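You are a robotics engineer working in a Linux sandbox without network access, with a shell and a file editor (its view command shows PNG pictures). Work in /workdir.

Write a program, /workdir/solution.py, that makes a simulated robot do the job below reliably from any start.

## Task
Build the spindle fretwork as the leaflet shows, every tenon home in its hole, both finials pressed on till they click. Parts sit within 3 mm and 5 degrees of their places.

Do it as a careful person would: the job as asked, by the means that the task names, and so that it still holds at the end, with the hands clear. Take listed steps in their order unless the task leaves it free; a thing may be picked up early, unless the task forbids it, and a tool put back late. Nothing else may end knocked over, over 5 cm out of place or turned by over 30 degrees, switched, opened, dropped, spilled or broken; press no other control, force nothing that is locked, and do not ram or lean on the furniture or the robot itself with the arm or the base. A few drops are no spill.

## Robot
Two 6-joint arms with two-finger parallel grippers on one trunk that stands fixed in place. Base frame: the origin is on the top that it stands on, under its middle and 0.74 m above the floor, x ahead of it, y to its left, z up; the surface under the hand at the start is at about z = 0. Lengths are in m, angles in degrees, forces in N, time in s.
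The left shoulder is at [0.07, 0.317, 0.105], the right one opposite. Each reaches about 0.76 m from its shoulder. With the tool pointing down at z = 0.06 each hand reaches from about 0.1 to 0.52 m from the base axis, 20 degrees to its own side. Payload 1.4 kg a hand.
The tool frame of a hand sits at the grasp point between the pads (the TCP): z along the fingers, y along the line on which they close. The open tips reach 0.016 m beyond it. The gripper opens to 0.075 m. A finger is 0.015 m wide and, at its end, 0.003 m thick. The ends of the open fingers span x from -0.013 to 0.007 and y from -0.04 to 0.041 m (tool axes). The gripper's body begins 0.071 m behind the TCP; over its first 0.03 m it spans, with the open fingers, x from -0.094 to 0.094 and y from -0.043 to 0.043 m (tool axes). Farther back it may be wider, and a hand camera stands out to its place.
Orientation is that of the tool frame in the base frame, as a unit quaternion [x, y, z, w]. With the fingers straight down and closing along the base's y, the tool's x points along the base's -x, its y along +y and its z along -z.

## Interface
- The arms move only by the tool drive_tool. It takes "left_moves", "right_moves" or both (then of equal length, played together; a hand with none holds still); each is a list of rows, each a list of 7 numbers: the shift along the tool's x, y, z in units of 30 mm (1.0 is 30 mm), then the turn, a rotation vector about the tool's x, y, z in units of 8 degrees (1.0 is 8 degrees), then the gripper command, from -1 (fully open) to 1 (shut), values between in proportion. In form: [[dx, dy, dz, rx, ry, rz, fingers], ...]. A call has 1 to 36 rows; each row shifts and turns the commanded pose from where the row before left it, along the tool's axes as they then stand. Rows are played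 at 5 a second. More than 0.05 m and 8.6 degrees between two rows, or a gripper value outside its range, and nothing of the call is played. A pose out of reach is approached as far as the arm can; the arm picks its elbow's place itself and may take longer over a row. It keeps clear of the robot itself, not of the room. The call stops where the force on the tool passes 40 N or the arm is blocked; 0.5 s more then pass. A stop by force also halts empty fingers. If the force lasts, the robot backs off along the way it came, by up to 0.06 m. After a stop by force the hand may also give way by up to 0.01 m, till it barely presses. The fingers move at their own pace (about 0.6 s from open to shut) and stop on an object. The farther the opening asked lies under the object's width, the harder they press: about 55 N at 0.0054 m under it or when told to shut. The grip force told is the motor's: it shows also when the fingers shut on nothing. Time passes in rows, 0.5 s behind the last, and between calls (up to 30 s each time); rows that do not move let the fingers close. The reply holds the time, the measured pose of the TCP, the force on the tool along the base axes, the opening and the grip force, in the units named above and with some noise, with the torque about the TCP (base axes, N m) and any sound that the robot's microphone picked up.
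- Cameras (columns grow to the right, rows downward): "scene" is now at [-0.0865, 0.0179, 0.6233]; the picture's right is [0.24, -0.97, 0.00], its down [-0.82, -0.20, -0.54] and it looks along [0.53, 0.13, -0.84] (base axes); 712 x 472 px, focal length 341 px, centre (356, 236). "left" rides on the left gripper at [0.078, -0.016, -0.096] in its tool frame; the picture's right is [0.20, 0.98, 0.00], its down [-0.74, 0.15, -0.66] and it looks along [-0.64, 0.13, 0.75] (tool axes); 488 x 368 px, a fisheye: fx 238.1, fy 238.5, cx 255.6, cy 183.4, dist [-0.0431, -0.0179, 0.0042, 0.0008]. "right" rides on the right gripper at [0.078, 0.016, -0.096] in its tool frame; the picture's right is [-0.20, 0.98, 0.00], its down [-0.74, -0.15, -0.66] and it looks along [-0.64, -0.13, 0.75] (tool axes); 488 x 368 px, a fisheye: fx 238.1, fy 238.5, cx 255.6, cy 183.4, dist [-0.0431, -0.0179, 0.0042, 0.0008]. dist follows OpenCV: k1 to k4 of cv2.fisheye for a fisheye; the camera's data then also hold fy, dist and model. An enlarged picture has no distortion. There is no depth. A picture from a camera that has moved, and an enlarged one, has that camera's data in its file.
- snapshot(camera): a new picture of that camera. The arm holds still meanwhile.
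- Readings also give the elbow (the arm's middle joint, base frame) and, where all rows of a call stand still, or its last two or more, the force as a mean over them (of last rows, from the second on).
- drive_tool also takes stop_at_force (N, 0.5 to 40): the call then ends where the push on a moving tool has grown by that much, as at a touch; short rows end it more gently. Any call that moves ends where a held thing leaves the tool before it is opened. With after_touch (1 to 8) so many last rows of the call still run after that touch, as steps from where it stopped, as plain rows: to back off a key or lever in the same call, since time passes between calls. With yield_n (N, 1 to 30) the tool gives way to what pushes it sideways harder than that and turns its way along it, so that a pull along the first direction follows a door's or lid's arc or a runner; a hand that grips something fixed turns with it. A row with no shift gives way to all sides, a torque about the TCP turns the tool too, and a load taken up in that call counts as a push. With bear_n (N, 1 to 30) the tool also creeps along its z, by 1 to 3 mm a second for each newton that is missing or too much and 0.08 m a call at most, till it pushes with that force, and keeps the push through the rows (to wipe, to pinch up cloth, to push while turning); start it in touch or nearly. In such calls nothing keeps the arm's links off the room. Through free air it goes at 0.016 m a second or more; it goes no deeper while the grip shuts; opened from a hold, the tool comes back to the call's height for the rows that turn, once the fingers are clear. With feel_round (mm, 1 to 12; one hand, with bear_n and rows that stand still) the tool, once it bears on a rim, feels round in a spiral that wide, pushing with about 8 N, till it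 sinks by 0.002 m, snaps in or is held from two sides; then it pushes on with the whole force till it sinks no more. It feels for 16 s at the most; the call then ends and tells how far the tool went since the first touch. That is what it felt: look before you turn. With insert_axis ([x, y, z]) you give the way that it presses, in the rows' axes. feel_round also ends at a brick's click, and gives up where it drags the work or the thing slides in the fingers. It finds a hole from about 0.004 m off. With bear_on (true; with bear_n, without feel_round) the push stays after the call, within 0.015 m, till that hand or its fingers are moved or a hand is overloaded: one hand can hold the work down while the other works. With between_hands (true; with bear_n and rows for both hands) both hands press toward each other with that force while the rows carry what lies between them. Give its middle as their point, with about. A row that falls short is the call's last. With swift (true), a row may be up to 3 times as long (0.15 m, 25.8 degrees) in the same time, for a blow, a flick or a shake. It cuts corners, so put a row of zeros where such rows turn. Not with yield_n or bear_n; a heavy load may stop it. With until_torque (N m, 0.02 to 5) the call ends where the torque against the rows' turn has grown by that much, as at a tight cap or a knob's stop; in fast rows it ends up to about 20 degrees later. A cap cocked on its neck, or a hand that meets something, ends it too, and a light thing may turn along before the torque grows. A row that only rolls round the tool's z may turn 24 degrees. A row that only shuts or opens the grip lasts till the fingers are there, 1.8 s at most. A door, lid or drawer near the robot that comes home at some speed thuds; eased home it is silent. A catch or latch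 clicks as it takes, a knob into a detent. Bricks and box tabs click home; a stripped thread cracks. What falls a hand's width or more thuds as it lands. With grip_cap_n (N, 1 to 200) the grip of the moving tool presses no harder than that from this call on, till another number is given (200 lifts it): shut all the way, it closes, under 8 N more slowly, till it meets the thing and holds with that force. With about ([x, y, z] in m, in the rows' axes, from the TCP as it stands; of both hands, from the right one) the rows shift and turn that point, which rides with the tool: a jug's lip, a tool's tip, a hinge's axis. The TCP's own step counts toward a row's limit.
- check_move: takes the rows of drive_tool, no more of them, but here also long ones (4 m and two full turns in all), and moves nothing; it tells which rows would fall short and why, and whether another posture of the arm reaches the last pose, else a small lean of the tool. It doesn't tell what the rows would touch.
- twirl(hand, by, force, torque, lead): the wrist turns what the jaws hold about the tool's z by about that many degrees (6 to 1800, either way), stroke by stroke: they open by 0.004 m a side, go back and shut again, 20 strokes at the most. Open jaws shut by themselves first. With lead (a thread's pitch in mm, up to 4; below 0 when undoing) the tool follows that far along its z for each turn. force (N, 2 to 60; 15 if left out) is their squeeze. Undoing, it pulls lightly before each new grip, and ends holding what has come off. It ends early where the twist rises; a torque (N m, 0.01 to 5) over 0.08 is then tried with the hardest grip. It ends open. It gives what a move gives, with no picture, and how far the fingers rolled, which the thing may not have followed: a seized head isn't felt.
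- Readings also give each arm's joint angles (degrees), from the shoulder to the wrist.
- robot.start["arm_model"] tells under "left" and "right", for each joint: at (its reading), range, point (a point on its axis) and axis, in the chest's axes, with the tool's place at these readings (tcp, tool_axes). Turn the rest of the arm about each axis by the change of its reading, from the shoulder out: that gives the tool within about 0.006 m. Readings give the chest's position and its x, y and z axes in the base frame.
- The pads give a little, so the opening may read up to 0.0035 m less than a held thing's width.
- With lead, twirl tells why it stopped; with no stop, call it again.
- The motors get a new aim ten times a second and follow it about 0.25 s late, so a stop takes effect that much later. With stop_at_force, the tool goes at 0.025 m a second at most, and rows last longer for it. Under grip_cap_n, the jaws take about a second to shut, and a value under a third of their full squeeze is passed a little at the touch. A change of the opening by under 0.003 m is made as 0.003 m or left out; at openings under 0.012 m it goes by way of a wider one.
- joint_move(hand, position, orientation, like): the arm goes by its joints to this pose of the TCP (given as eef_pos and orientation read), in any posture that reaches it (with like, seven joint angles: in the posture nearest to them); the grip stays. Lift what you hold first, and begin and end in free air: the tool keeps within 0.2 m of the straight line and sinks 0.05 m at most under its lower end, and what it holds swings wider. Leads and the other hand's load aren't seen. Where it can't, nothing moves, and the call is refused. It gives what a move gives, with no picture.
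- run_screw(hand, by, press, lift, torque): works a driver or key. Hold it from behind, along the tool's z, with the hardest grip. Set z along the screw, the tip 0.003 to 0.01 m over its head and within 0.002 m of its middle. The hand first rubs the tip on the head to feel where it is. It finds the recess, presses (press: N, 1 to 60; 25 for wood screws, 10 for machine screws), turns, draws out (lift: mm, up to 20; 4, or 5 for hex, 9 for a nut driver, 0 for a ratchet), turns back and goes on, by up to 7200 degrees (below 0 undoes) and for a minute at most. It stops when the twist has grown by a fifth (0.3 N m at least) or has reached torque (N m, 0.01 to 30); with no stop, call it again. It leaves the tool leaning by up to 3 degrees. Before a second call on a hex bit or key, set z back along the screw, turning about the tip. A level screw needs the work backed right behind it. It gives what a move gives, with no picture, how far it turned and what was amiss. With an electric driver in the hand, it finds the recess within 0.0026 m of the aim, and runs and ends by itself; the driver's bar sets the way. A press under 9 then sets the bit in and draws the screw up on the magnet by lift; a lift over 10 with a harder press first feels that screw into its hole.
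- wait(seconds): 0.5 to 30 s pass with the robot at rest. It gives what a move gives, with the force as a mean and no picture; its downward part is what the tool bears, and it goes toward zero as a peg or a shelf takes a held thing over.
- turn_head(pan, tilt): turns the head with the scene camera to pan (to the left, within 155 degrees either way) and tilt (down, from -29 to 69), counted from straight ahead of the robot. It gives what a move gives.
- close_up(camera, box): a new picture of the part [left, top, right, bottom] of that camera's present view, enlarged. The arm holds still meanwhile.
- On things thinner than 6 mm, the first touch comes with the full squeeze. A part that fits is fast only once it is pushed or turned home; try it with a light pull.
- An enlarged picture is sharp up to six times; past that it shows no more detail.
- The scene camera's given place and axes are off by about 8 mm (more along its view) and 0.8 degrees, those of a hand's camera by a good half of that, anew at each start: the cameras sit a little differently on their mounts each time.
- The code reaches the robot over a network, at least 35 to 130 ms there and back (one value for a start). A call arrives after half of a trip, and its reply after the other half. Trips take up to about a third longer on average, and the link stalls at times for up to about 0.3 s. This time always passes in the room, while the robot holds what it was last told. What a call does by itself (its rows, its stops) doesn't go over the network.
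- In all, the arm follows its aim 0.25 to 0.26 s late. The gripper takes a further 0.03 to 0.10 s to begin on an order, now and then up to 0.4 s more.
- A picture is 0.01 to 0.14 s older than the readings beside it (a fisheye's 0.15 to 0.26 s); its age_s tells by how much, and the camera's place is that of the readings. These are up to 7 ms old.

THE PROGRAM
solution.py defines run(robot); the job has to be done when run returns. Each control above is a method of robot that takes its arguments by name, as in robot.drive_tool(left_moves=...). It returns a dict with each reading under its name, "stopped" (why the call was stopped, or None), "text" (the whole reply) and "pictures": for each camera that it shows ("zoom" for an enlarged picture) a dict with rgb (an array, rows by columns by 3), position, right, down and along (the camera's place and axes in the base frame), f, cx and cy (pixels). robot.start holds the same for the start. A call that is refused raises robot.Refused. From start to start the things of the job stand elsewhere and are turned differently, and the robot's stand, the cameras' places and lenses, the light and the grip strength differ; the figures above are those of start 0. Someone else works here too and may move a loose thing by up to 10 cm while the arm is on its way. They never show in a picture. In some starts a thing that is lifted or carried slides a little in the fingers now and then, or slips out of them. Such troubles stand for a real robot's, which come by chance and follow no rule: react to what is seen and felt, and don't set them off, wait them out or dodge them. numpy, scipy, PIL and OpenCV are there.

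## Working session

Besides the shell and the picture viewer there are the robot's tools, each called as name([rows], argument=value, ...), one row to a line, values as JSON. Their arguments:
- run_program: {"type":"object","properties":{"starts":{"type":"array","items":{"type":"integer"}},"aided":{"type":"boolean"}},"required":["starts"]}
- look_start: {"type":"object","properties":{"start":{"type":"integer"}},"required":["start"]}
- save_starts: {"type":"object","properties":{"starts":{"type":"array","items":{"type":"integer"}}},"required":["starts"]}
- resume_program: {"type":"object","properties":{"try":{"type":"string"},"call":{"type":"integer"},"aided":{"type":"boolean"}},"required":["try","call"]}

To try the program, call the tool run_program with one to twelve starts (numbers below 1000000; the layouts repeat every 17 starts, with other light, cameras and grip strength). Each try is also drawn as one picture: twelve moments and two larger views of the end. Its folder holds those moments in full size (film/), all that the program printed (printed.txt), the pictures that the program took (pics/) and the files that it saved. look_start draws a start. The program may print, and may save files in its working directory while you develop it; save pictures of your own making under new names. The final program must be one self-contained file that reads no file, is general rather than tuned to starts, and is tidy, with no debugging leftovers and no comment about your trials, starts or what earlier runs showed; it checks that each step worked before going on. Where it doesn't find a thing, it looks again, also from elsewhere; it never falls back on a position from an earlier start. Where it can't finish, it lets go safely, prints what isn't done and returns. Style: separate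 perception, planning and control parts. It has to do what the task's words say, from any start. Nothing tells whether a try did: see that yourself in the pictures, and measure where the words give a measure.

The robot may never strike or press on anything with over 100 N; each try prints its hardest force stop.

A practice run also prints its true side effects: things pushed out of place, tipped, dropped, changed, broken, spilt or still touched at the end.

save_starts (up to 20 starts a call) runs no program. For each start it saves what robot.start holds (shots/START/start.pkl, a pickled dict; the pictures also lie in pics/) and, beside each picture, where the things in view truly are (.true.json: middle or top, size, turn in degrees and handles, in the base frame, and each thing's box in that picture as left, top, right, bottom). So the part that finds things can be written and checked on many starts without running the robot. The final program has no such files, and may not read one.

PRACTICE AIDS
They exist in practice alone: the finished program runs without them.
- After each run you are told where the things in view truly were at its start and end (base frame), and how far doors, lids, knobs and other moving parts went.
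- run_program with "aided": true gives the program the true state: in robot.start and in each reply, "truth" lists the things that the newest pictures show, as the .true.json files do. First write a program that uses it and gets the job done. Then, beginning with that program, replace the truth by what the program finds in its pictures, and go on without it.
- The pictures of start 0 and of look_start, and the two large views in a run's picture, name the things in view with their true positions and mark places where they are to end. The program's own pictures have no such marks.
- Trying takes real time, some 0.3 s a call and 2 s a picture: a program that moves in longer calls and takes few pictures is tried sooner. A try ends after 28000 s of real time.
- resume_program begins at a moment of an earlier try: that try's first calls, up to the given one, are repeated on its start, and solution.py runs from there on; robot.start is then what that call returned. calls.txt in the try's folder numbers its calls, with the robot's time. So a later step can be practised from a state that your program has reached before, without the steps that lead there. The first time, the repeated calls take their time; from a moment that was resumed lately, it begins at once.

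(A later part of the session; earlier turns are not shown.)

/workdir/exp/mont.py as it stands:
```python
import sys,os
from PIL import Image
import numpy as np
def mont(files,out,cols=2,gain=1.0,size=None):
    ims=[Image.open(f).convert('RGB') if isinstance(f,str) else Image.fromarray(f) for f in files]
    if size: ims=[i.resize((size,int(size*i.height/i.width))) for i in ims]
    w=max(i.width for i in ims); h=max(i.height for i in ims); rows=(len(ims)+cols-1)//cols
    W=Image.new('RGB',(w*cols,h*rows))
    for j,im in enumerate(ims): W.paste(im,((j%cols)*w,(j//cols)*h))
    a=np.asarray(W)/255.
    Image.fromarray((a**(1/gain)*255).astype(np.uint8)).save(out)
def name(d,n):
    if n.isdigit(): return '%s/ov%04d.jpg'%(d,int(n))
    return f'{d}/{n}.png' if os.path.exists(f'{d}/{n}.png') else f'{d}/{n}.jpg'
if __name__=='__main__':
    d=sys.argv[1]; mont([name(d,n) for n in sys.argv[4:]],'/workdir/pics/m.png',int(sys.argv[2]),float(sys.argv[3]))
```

View /workdir/pics/m.png

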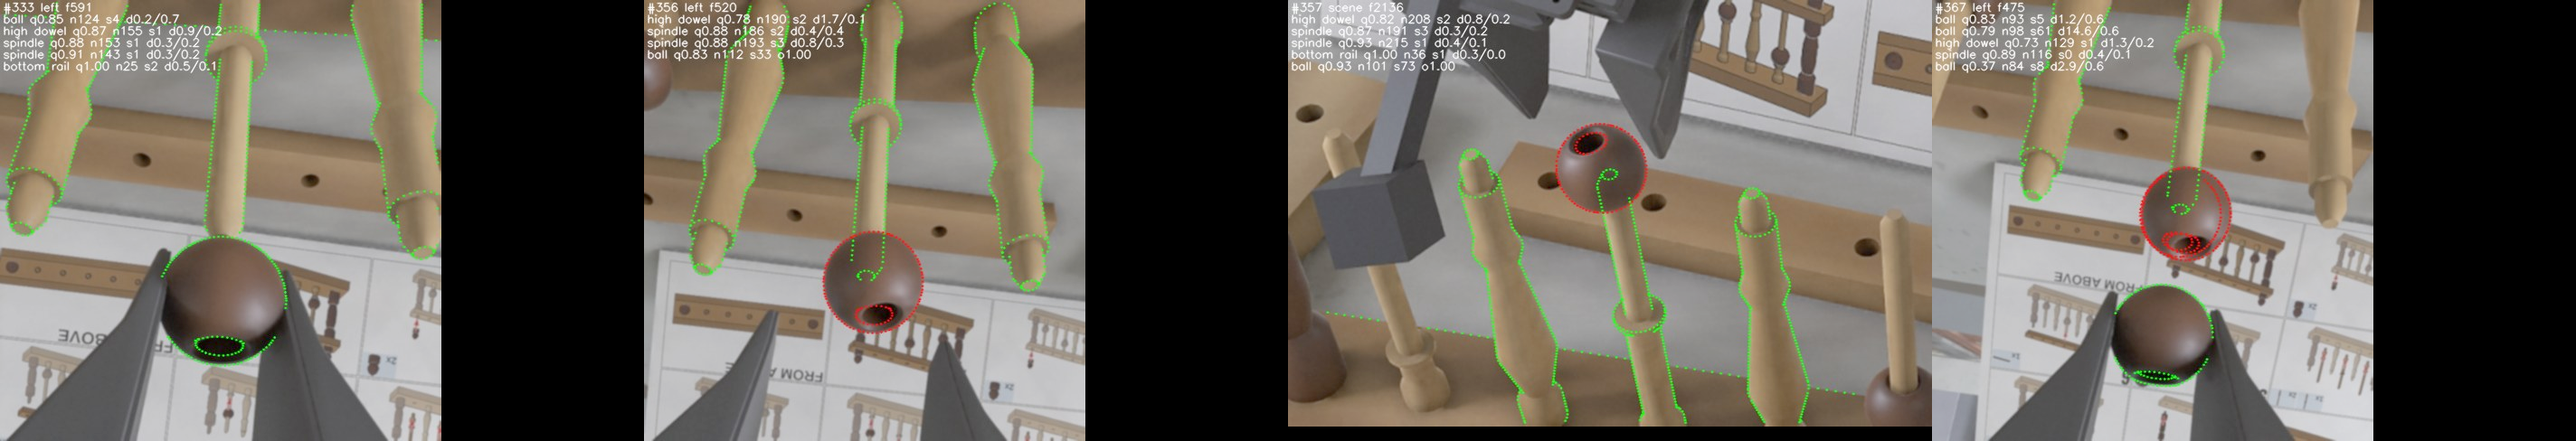

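```bash
cd /workdir; ls exp/e*.py | tr '\n' ' '; for n in 11 12 13 14 15 16; do echo "--- e$n"; [ -f exp/e$n.py ] && tail -n 22 exp/e$n.py | cut -c1-200; done | head -120
```

```text
exp/e1.py exp/e10.py exp/e11.py exp/e12.py exp/e13.py exp/e14.py exp/e15.py exp/e16.py exp/e17.py exp/e18.py exp/e19.py exp/e2.py exp/e20.py exp/e21.py exp/e22.py exp/e24.py exp/e3.py exp/e30.py exp/e4.py exp/e40.py exp/e5.py --- e11
def run(robot):
    robot=Spy(robot); H=Handling(robot); w=H.world; truth_init(w,Spy.truth); t0=time.process_time()
    lf=w.add('rack',TABLE,np.eye(4),spread(.01,.01)); w.things.pop()
    try:
        for h in H.hands.values(): h.rise()
        for h in H.hands.values(): h.park()
        for b in w.all_of('bottom rail','top rail','rack'): H.eyes.look(H.scene,outline_points(b),{b:[]},30*MM)
        L=H.hands['left']; H.learn_arm(L); show_cal(w,'left')
        rail=w.all_of('bottom rail')[0]
        for hole,kind in ROD_HOLES: do(H,Seat('hole %d'%hole,kind,rail,pose(p=rail.shape.holes[hole-1]),19))
        save(H,'rods')
        for hole in (2,4,6):
            rod=rod_at(w,hole); c=COLLARS[rod.kind]
            do(H,Seat('ball %d'%hole,'ball',rod,pose(p=(c+12.6)*MM*UP),143-c,max(0,94-c-12.6)))
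        save(H,'balls')
        seat=Seat('top','top rail',rail,pose(p=.154*UP),30); seat.stages=(.024,.016,.007,0)
        do(H,seat)
        save(H,'top'); L.park(); robot.snapshot(camera='scene'); show_truth('top rail')
        show_cal(w,'left')
    except Trouble as t: print('TROUBLE',t)
    _flush(); print('cpu',time.process_time()-t0,'pics',Spy.pics,'calls',Spy.calls)
--- e12
def run(robot):
    robot=Spy(robot); H=restore(robot,BLOB,Handling); Spy.calls=200; w=H.world; t0=time.process_time()
    try:
        L=H.hands['left']; rail=w.all_of('bottom rail')[0]; refresh(H,'ball')
        for hole in (2,4,6):
            rod=rod_at(w,hole); c=COLLARS[rod.kind]
            do(H,Seat('ball %d'%hole,'ball',rod,pose(p=(c+13)*MM*UP),143-c,max(0,94-c-13)))
        save(H,'balls')
        seat=Seat('top','top rail',rail,pose(p=.154*UP),30); seat.stages=(.024,.016,.007,0)
        do(H,seat)
        save(H,'top'); L.park(); robot.snapshot(camera='scene'); show_truth('top rail')
        show_cal(w,'left')
    except Trouble as t: print('TROUBLE',t)
    _flush(); print('cpu',time.process_time()-t0,'pics',Spy.pics,'calls',Spy.calls)
--- e13
def run(robot):
    robot=Spy(robot); H=restore(robot,BLOB,Handling); Spy.calls=200; w=H.world; t0=time.process_time()
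    try:
        L=H.hands['left']; rail=w.all_of('bottom rail')[0]; refresh(H,'ball')
        for hole,hh in ((2,152),(4,152),(6,154)):
            rod=rod_at(w,hole); c=COLLARS[rod.kind]
            seat=Seat('ball %d'%hole,'ball',rod,pose(p=(c+13)*MM*UP),143-c,max(0,98-c-13)); seat.stages=((hh-c-13)*MM,)
            part,plan=do(H,seat,release=False)
            L.set_fingers(plan.grip.opening)
            w.belief.set_down(part,rod,seat.place,IN_HOLE); L.glide(backed_off(L.arm.pose())); robot.snapshot(camera='left'); show_truth('ball',rod.kind)
        save(H,'balls')
    except Trouble as t: print('TROUBLE',t)
    _flush()
--- e14
    robot=Spy(robot); H=restore(robot,BLOB,Handling); Spy.calls=200; w=H.world; t0=time.process_time()
    try:
        L=H.hands['left']; rail=w.all_of('bottom rail')[0]; refresh(H,'ball')
        for hole in (4,):
            rod=rod_at(w,hole); c=COLLARS[rod.kind]
            seat=Seat('ball %d'%hole,'ball',rod,pose(p=(c+13)*MM*UP),143-c,max(0,98-c-13)); seat.stages=()
            part,plan=do(H,seat,release=False); save(H,'hover')
            for off in [(0,0,0,0),(0.8,0,0,0),(-0.8,0,0,0),(0,0.8,0,0),(0,-0.8,0,0),(0,0,2,0),(0,0,-2,0),(0,0,0,2),(0,0,0,-2)]:
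                def aim(h):
                    T=H.tool_for(L,part,seat,(h-c-13)*MM,plan.leave); p=carry(T,part.place.value[:3,3]); R=rot_exp(np.array([off[2],off[3],0])*DEG)
                    return shifted(pose(R,p-R@p)@T,np.array([off[0],off[1],0])*MM)
                pt=part.place.value[:3,3]
                L.settle(aim(158),0.5*MM,[pt],3*MM); print('OFF',off,L.miss(aim(158),pt)/MM)
                for h in (154,151,149,147,145,143,140,136):
                    L.glide(aim(h),2*MM,2); m=L.miss(aim(h),pt)/MM
                    print('  h',h,m,L.reply['left_mean force'],pose_log(inverse(aim(h))@L.arm.pose())[3:]/DEG)
                    if L.reply['left_mean force'][2]>4.5: break
                robot.snapshot(camera='left'); print('   ',[(t['centre'],t['tilt']) for t in Spy.truth if t['name'] in('high collar dowel','drilled ball') and t['centre'][2]>.05])
                L.glide(aim(160),3*MM); H.belief.loosen(rod.place,spread((0.2,0.2,1),0.7)); H.sight_seat(L,part,seat)
                print('    dowel',pose_log(rod.place.value)/np.repeat([MM,DEG],3))
    except Trouble as t: print('TROUBLE',t)
    _flush(); print('cpu',time.process_time()-t0,'pics',Spy.pics,'calls',Spy.calls)
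--- e15
def run(robot):
    robot=Spy(robot); H=restore(robot,BLOB,Handling); Spy.calls=223; w=H.world; t0=time.process_time()
    try:
        L=H.hands['left']; rail=w.all_of('bottom rail')[0]; rod=rod_at(w,4); c=72
        seat=Seat('ball','ball',rod,pose(p=(c+13)*MM*UP),143-c); part=[t for t in w.things if t.parent is L.arm][0]; like=L.arm.pose(); pt=part.place.value[:3,3]
        yaw=0
        aim=lambda h:H.tool_for(L,part,seat,(h-c-13)*MM,pose(rot_z(yaw*DEG))@like)
        h=154
        for k in range(70):
            if h<146: yaw+=2.5 if yaw<60 else 0
            L.glide(aim(h),3*MM,2); m=L.miss(aim(h),pt)/MM; F=L.reply['left_mean force']; tr=''
            if k%3==2 and h<146:
                robot.snapshot(camera='left'); tr=[(t['tilt'],t['yaw']) for t in Spy.truth if t['name'] in('high collar dowel','drilled ball') and t['centre'][2]>.05]
            print('h %.0f y %.0f F %.1f'%(h+m[2],yaw,F[2]),tr)
            if F[2]>30 or h<99: break
            h=h+m[2]-2
        L.set_fingers(.044); L.play([],3); robot.snapshot(camera='left'); show_truth('ball','high dowel')
    except Trouble as t: print('TROUBLE',t)
--- e16
def run(robot):
    robot=Spy(robot); H=restore(robot,BLOB,Handling); Spy.calls=223; w=H.world; t0=time.process_time()
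    try:
        L=H.hands['left']; rail=w.all_of('bottom rail')[0]; rod=rod_at(w,4); c=72
        seat=Seat('ball','ball',rod,pose(p=(c+13)*MM*UP),143-c); part=[t for t in w.things if t.parent is L.arm][0]; like0=L.arm.pose(); pt=part.place.value[:3,3]
        for yaw in (-30,-25,-20,-15,-10,-5,0,5,10,15,20,25,30):
            like=pose(rot_z(yaw*DEG))@like0
            aim=lambda h:H.tool_for(L,part,seat,(h-c-13)*MM,like)
            L.settle(aim(159),0.5*MM,[pt],4*MM); H.sight_seat(L,part,seat); L.settle(aim(154),0.5*MM,[pt],3*MM); out=[]
            for h in (151,149.5,148,146.5,145,143,140):
                L.glide(aim(h),2*MM,2); m=L.miss(aim(h),pt)/MM; F=L.reply['left_mean force']; out.append('%.1f:%.1f'%(h+m[2],F[2]))
                if F[2]>3.5: break
            robot.snapshot(camera='left'); tr=[(t['centre'][2],t['tilt'],t['yaw']) for t in Spy.truth if t['name'] in('high collar dowel','drilled ball') and t['centre'][2]>.05]
            print('YAW',yaw,' '.join(out),tr)
            L.glide(aim(159),3*MM)
    except Trouble as t: print('TROUBLE',t)
    _flush()
```

```bash
cd /workdir; for x in "030_start56 450" "028_start44 405" "030_start64 600" "028_start47 327" "030_start61 397" "030_start55 388" "030_start49 323" "030_start64 451"; do set -- $x; grep "^#$2 *push" runs/$1/log.txt | cut -d'|' -f2 | cut -c1-330; done; grep -n "chart_clutter" -B12 -A6 src/f1_survey.py
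```

```text
 106.3:4N(0,0;0) 106.1:6N(1,0;1) 105.6:8N(0,0;0) 105.0:12N(-2,-1;0) 104.6:13N(-4,0;1) 103.9:19N(-5,-0;1) 100.4:15N(-9,1;2) 99.4:16N(-1,1;0) 98.7:18N(-3,1;1) 96.9:19N(-5,0;1) 95.0:19N(-0,0;0) 94.9:20N(0,-2;0) 92.8:21N(-3,1;1) 91.7:23N(2,-0;1) 96.7:9N(12,-1;3)
 64.1:2N(-0,0;0) 62.5:1N(0,0;0) 62.1:5N(1,2;1) 61.9:1N(2,2;1) 61.7:7N(0,2;1) 60.8:6N(-2,-1;1) 60.6:10N(-0,-1;0) 59.7:13N(-1,-2;0) 55.2:13N(-5,-6;3) 54.4:13N(-1,-1;0) 53.6:17N(-1,-1;0) 52.4:19N(-2,-3;1) 51.0:20N(-0,-1;0) 49.7:20N(3,3;1) 48.8:22N(-2,-4;1) 45.9:24N(-4,-6;1) 53.5:8N(2,-1;2)
 105.8:4N(1,-1;0) 105.4:6N(1,-1;0) 105.1:10N(1,-1;1) 104.4:13N(-2,1;0) 103.1:13N(-8,3;2) 101.9:13N(0,-0;1) 100.7:15N(-0,0;0) 97.5:15N(-5,2;1) 96.9:14N(-2,1;1) 93.3:12N(-6,2;2) 92.5:12N(-2,0;1) 91.3:16N(-3,1;0) 89.5:15N(-3,0;1) 88.6:19N(-2,-1;1) 88.0:20N(-3,-1;1) 85.8:21N(-6,3;1) 84.0:22N(-3,1;1) 82.2:22N(0,-0;0) 80.3:23N(4,-1;1)
 106.3:-0N(1,1;0) 105.7:2N(1,1;0) 105.5:6N(0,1;0) 105.2:5N(1,-1;0) 104.9:10N(-0,-0;0) 104.3:10N(-0,-1;0) 103.2:14N(-2,-1;1) 102.7:17N(1,2;0) 102.2:17N(-1,-3;1) 99.4:17N(-3,-3;1) 97.2:17N(-2,-2;1) 95.7:18N(0,0;0) 91.8:18N(1,1;0) 87.9:19N(1,2;1) 82.5:20N(10,2;3) 77.4:21N(9,4;3) 69.5:24N(-6,3;2) 74.7:7N(1,10;3)
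 63.5:3N(0,0;1) 62.8:-0N(1,0;0) 62.8:1N(1,1;0) 62.8:4N(1,2;0) 62.5:6N(1,1;1) 61.9:9N(-1,-1;0) 61.0:10N(-3,-2;1) 59.9:15N(-3,-3;1) 59.3:15N(-0,1;1) 58.6:19N(-3,-3;1) 54.4:19N(-4,-5;2) 52.6:17N(-1,-1;0) 51.0:19N(-1,-0;0) 48.2:20N(-0,0;0) 45.3:22N(2,2;1) 38.7:19N(-4,-4;2) 36.1:18N(-3,-4;1) 33.3:19N(-1,-1;0) 30.6:19N(0,-0;0) 26.2:19
 64.3:-1N(-0,-0;0) 63.8:4N(0,-0;0) 63.4:6N(1,-1;1) 63.3:5N(1,-0;0) 63.0:11N(2,-1;1) 62.4:12N(-0,1;0) 62.1:14N(-1,2;1) 61.7:17N(-2,1;1) 59.8:18N(-3,2;1) 58.2:18N(-1,1;0) 55.8:18N(-1,-1;0) 52.4:18N(1,1;0) 47.9:17N(-0,-0;0) 40.5:18N(0,1;0) 31.8:17N(-0,1;0) 25.7:18N(-0,-1;0) 23.6:17N(0,0;0) 20.9:18N(-0,0;0) 20.3:18N(-0,-1;0) 21.8:3N
 105.1:-1N(1,-0;0) 104.0:1N(-0,0;0) 103.1:5N(0,-0;1) 103.1:6N(1,-2;1) 102.7:8N(1,-0;0) 102.3:8N(-2,3;1) 101.8:13N(-1,4;1) 101.4:17N(-1,3;1) 98.8:17N(-2,5;2) 96.2:17N(-1,-0;0) 94.4:17N(0,1;0) 90.8:17N(0,-0;0) 86.1:17N(-0,-0;0) 78.5:16N(-0,0;0) 69.0:17N(-1,-1;0) 66.7:16N(1,0;0) 63.3:12N(-3,3;1) 63.3:13N(-3,3;0) 63.2:12N(-1,2;1) 63
 106.5:1N(0,0;0) 104.9:1N(-0,-0;0) 104.5:5N(0,0;0) 104.1:6N(1,1;1) 103.8:8N(0,1;0) 103.1:8N(-0,-2;0) 102.8:14N(-2,-1;1) 101.9:14N(-2,-1;1) 101.1:18N(-2,-2;1) 99.2:19N(-3,-2;1) 97.3:18N(-0,-1;0) 95.5:18N(-0,0;0) 91.9:18N(1,-0;0) 86.6:18N(-0,0;0) 79.5:19N(-0,-0;0) 71.3:18N(0,-1;0) 66.8:19N(-0,0;0) 65.4:19N(-0,0;0) 63.9:18N(0,0;0) 
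170-
171-    def find_kit(self):
172-        """Seeks whatever else is missing of the kit and notes what stands around it."""
173-        self.use(self.hand.side if self.hand else self.sides_by_ease(self.world.all_of("bottom rail")[0].middle())[0])
174-        self.sort_rods()
175-        self.search(KIT)
176-        self.finder.leads.clear()
177-        if any(len(self.world.all_of(kind)) < KIT[kind] for kind in RODS):
178-            for rack in self.world.all_of("rack"):
179-                self.doubt_holes(rack)
180-        self.sort_rods()
181-        self.park()
182:        self.finder.chart_clutter(self.eyes.overview(self.scene), self.scene)
```

```bash
cd /workdir; sed -n '1,156p' src/c3_eyes.py
```

```text
# ======================================================================================
# Perception: looking at known things
# ======================================================================================

IN_HOLE = spread((0.2, 0.2, 0.1), (0.2, 0.2, 0.01))
LEANING = respread(spread(0.1, (1.2, 1.2, 0)), pose(p=10 * MM * UP))


def on_table(shape, T, shift, turn):
    """The covariance of a shape at pose T that may have been slid (mm) and turned (degrees) on the table."""
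    return respread(spread((shift, shift, 0), (0, 0, turn)), pose(T[:3, :3], -T[:3, :3] @ shape.middle))


def slid(thing, shift, turn):
    return on_table(thing.shape, thing.pose(), shift, turn)


def in_fingers(thing, shift, turn):
    """The covariance of a held thing that may have slid (mm) and swivelled (degrees) between the pads."""
    return respread(spread((shift, 0.05 * shift, shift), (0.1 * turn, turn, 0.1 * turn)), thing.place.value)


def unscreened(camera, points, chosen, screens):
    """Those of the chosen points (table frame) that no screen hides from the camera."""
    points, chosen = carry(inverse(camera.pose()), points), chosen.copy()
    for screen, T in screens:
        local = carry(inverse(T), points[chosen])
        chosen[chosen] = ~screen.hides(inverse(T)[:3, 3], local, 4 * MM) & (screen.distance(local) > 4 * MM)
    return chosen


def verdict(sightings):
    """True if any view showed a thing, else False if one should have, else None."""
    return True if True in sightings else False if False in sightings else None


class Eyes:
    """Takes enlarged pictures and corrects the belief by them."""

    def __init__(self, robot, world):
        self.robot, self.world, self.belief = robot, world, world.belief

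    def shoot(self, camera, points, pad=8 * MM):
        """An enlarged picture of those of the points (table frame) that the camera covers, or None."""
        points = carry(inverse(camera.pose()), np.reshape(points, (-1, 3)))
        points = points[camera.covers(points)]
        if not len(points):
            return None
        pixels, pad = camera.pixels(points), pad * camera.lens["f"] / np.linalg.norm(points, axis=1, keepdims=True)
        return self.shoot_box(camera, (pixels - pad).min(0), (pixels + pad).max(0))

    def shoot_box(self, camera, low, high):
        middle, half = (low + high) / 2, np.maximum((high - low) / 2, camera.size / 16)
        box = np.r_[np.maximum(middle - half, 0), np.minimum(middle + half, camera.size)]
        picture = self.robot.close_up(camera=camera.name, box=[float(edge) for edge in box])["pictures"]["zoom"]
        if camera.balance is None:
            camera.balance = self.white_balance(View(picture, np.ones(3)), camera)
        return View(picture, camera.balance)

    def overview(self, camera):
        """A picture of as much of the work area as the camera has before it."""
        if camera.parent is TABLE:
            return self.shoot(camera, WORK_AREA[::10, ::10])
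        return self.shoot_box(camera, camera.size * (0.22, 0), camera.size * (0.82, 0.66))

    @staticmethod
    def sample(view, camera, points):
        """The colours at a grid of points in the table's frame, and which of them lie within the view."""
        points = carry(inverse(camera.pose()), points)
        pixels = view.project(points)
        return view.read(view.rgb, pixels), view.holds(pixels) & (points[..., 2] > 0.05)

    def white_balance(self, view, camera):
        """The gains that make the table grey: it is what most of the lighter part of the work area shows."""
        colours, shown = self.sample(view, camera, WORK_AREA[::3, ::3])
        shown = unscreened(camera, WORK_AREA[::3, ::3], shown, self.world.screens(camera))
        colours = colours[shown & (colours.max(-1) < 250)]
        if len(colours) < 50:
            return np.ones(3)
        lightness = colours.mean(1, keepdims=True) + 1
        return 1 / np.median((colours / lightness)[lightness[:, 0] >= np.percentile(lightness, 40)], axis=0)

    def fit(self, view, camera, thing, leeway=None):
        expected, cov = self.belief.predict(camera, thing)
        cov = cov + spread(0.3, 0.15) + (0 if leeway is None else leeway)
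        return align(view, thing.shape, expected, cov, self.world.screens(camera, thing))

    def try_out(self, view, camera, parent, guesses, screens):
        """The fit of each guess (kind, place on the parent, covariance), none of which is taken into the belief."""
        base, base_cov = self.belief.predict(camera, parent)
        return [align(view, SHAPES[kind], base @ place, respread(base_cov, place) + cov + spread(0.3, 0.15), screens)
                for kind, place, cov in guesses]

    def accept(self, camera, thing, fit):
        """Takes a fit into the belief, allowing for what the shapes and the edges cannot tell exactly."""
        sight = thing.shape.middle - inverse(fit.anchor)[:3, 3]
        floor = spread(0.08, 0.03 if isinstance(thing.shape, Bar) else 0.08 * 0.1 / thing.shape.reach)
        floor[:3, :3] += np.outer(sight, sight) * (0.0002 / thing.shape.reach ** 0.7) ** 2
        soften = np.linalg.inv(np.eye(6) + fit.information @ floor)
        self.belief.fuse(camera, thing, fit.anchor, soften @ fit.information, soften @ fit.pull)

    def observe(self, view, camera, thing, leeways=()):
        """Seeks the thing where it should be, then with each leeway. True or False: seen or not. None: out of sight."""
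        fits = []
        for leeway, wider in itertools.zip_longest((None, *leeways), leeways):
            fit = self.fit(view, camera, thing, leeway)
            if not fit.in_sight:
                return None
            if fit.good:
                rival = fit if wider is None or fit.quality > 0.8 else self.fit(view, camera, thing, wider)
                if rival.good and rival.quality > fit.quality + 0.1:
                    fit, leeway = rival, wider
                if leeway is not None:
                    self.belief.loosen(thing.place, leeway)
                self.accept(camera, thing, fit)
                return True
            fits.append(fit)
        if fits[0].fair and leeways and fits[0].quality > max(fit.quality for fit in fits) - 0.05:
            self.accept(camera, thing, fits[0])
            return True
        return False

    def observe_fingers(self, view, camera):
        """Finds how a hand's camera sits on its mount from the outline of the fully open fingers."""
        expected, cov = self.belief.predict(camera, camera.fingers)
        fit = align(view, camera.fingers.shape, expected, cov + spread(0.2, 0.1))
        if fit.good and fit.quality > 0.7:
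            self.accept(camera, camera.fingers, fit)

    def observe_setting(self, view, camera, base, part):
        """Takes the bearings from the bar that a base stands on and from what it carries near a part; tells if any is seen."""
        if base is TABLE:
            return True
        while base.parent is not TABLE:
            base = base.parent
        riders = [rider for rider in self.world.riders(base) if rider is not part]
        riders.sort(key=lambda rider: rider.shape.distance(carry(inverse(rider.pose()), [part.middle()]))[0])
        sightings = {rider: self.observe(view, camera, rider) for rider in riders[:None if isinstance(part.shape, Bar) else 3]}
        for thing in [base] + [rider for rider, seen in sightings.items() if seen is False]:
            leeways = [slid(base, 3, 2)] if thing is base else [LEANING] if thing.kind in RODS else []
            sightings[thing] = self.observe(view, camera, thing, leeways)
        return verdict(sightings.values())

    def gauge(self, view, camera, part, seat):
        """Finds how high above its seat a part stands. True or False: seen or plainly not there. None: cannot tell."""
        play = spread((0.3, 0.3, 3), (1.2, 1.2, 0.15))
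        guesses = [(part.kind, shifted(seat.place, height * UP), play) for height in np.arange(0, seat.stroke + 3 * MM, 6 * MM)]
        fits = self.try_out(view, camera, seat.base, guesses, self.world.screens(camera, part))
        fit, (_, place, _) = max(zip(fits, guesses), key=lambda pair: pair[0].merit if pair[0].in_sight else 0)
        if fit.good and fit.quality > 0.62:
            self.belief.set_down(part, seat.base, place, play)
            self.accept(camera, part, fit)
            return True
        return False if fit.quality < 0.4 and all(fit.in_sight and fit.open_share > 0.4 for fit in fits) else None
```

```bash
cd /workdir; awk -F'[# ]' '$2>=215 && $2<=290' runs/030_start64/log.txt | grep -v "   try" | cut -c1-260 | grep -v "judge scene.*home True" | awk '/fit/{ if($0!~/high dowel/) next} {print}' | head -70
```

```text
#216 picked gap 8.6 off [ 0.6  0.1 -0.1] axis 0.4
#216 == advance low dowel 6 t=364
#216 put left low dowel tilt30 w10 merit -0.9 at [ 240.  -176.9  118.3] -> [310.7 215.4  24. ]
#218   over seat [-1.2  2.1 30.5] lean 0.4 doubt 0.3
#220   over seat [0.2 0.2 4.8] lean 0.2 doubt 0.2
#226   push end 15.0 firm inf most 7 -> 12.0 | 22.0:1N(-0,0;0) 20.4:-0N(1,-0;0) 16.6:1N(-0,0;0) 14.5:0N(0,-0;0) 12.0:1N(-1,-1;0)
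#233   push end 0.0 firm 4 most 22 -> 1.2 | 10.9:-1N(0,1;0) 7.8:-0N(-0,0;0) 5.3:1N(0,-0;0) 0.9:2N(0,1;0) -0.0:6N(0,-1;1) 0.4:3N(1,-0;1)
#236   judge left low dowel True h [-0.1] tip [-0.1 -1.5] home True  TRUE [313. 216.  86.] tilt 0
#236 == advance high dowel 4 t=397
#237 learn right
#249 cal right off [-0.2  1.  -0.3 -1.3 -0.5  4.9] [0.4 0.3 0.8 0.6 0.2 0.3] mount [ 2.3  1.3 -9.2 -0.6  0.1 -0.1] [0.5 0.6 0.6]
#249 pick right high dowel tilt25 w10 merit -3.1 at [ 373.  -175.2   87.9]
#252    fit r high dowel q0.69 n214 s6 d0.9/0.6 
#252    fit r high dowel+ q0.69 n214 s1 d1.1/0.6 
#254    fit r high dowel q0.70 n208 s3 d0.5/0.3 
#254    fit r high dowel+ q0.70 n208 s1 d0.6/0.4 
#259    fit r high dowel q0.71 n185 s2 d1.8/0.5 
#259    fit r high dowel+ q0.71 n185 s1 d1.9/0.6 
#259 picked gap 8.6 off [ 1.3  0.1 -1.3] axis 0.5
#259 == advance high dowel 4 t=449
#259 put right high dowel tilt25 w10 merit -1.0 at [ 372.3 -175.2  119.2] -> [ 372.6 -176.1   25.9]
#261    fit r high dowel q0.75 n182 s0 d0.0/0.1 
#261    fit r high dowel+ q0.75 n182 s0 d0.1/0.1 
#261   over seat [ 1.7  0.6 29.9] lean 0.4 doubt 0.4
#264    fit r high dowel q0.71 n182 s0 d0.1/0.1 
#264    fit r high dowel+ q0.71 n182 s0 d0.1/0.1 
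#264   over seat [-0.1 -0.3  3.4] lean 0.1 doubt 0.4
#271   push end 15.0 firm inf most 7 -> 11.8 | 21.5:1N(1,-0;0) 19.6:1N(-0,1;0) 16.9:-0N(-0,-0;0) 14.5:1N(0,0;0) 13.6:1N(-0,-0;0) 11.8:0N(0,0;1)
#278   push end 0.0 firm 4 most 22 -> 0.5 | 10.1:1N(0,-1;0) 8.4:1N(-0,0;0) 5.1:-1N(1,0;0) -0.3:3N(-0,0;0) -0.5:5N(-0,0;0) -0.4:-1N(0,0;0)
#281   judge right high dowel False h [-0.5] tip [-0.1  0.2] home False  TRUE [575. -67.  10.] tilt 90
#282   judge scene high dowel False h [-0.4] tip [-0.   0.2] home False  TRUE [575. -67.  10.] tilt 90
#282 == advance high dowel 4 t=480
#282 pick right high dowel tilt25 w10 merit -2.7 at [ 374.  -175.3   87.4]
#284    fit r high dowel q0.08 n214 s4 d2.1/0.3 NO
#284    fit r high dowel+ q0.10 n212 s7 d3.6/1.8 NO
#284    fit r high dowel+ q0.12 n198 s13 d3.6/4.7 NO
#284 TROUBLE in pick the high dowel is not where it was
#284 == get_ready
```

```bash
cd /workdir; sed -n '272,283p' runs/030_start64/calls.txt | cut -c1-300; grep "^#27[5-9]\|^#28[0-3]" runs/030_start64/log.txt | grep '!!' ; python exp/mont.py runs/030_start64 4 1.3 254 264 281 282
```

```text
272 465.7 s drive_tool
273 467.6 s drive_tool
274 469.4 s drive_tool
275 471.0 s drive_tool
276 473.0 s drive_tool
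277 474.4 s drive_tool
278 475.8 s drive_tool
279 477.2 s drive_tool
280 479.6 s drive_tool
281 479.6 s close_up
282 480.3 s close_up
283 482.2 s drive_tool
```

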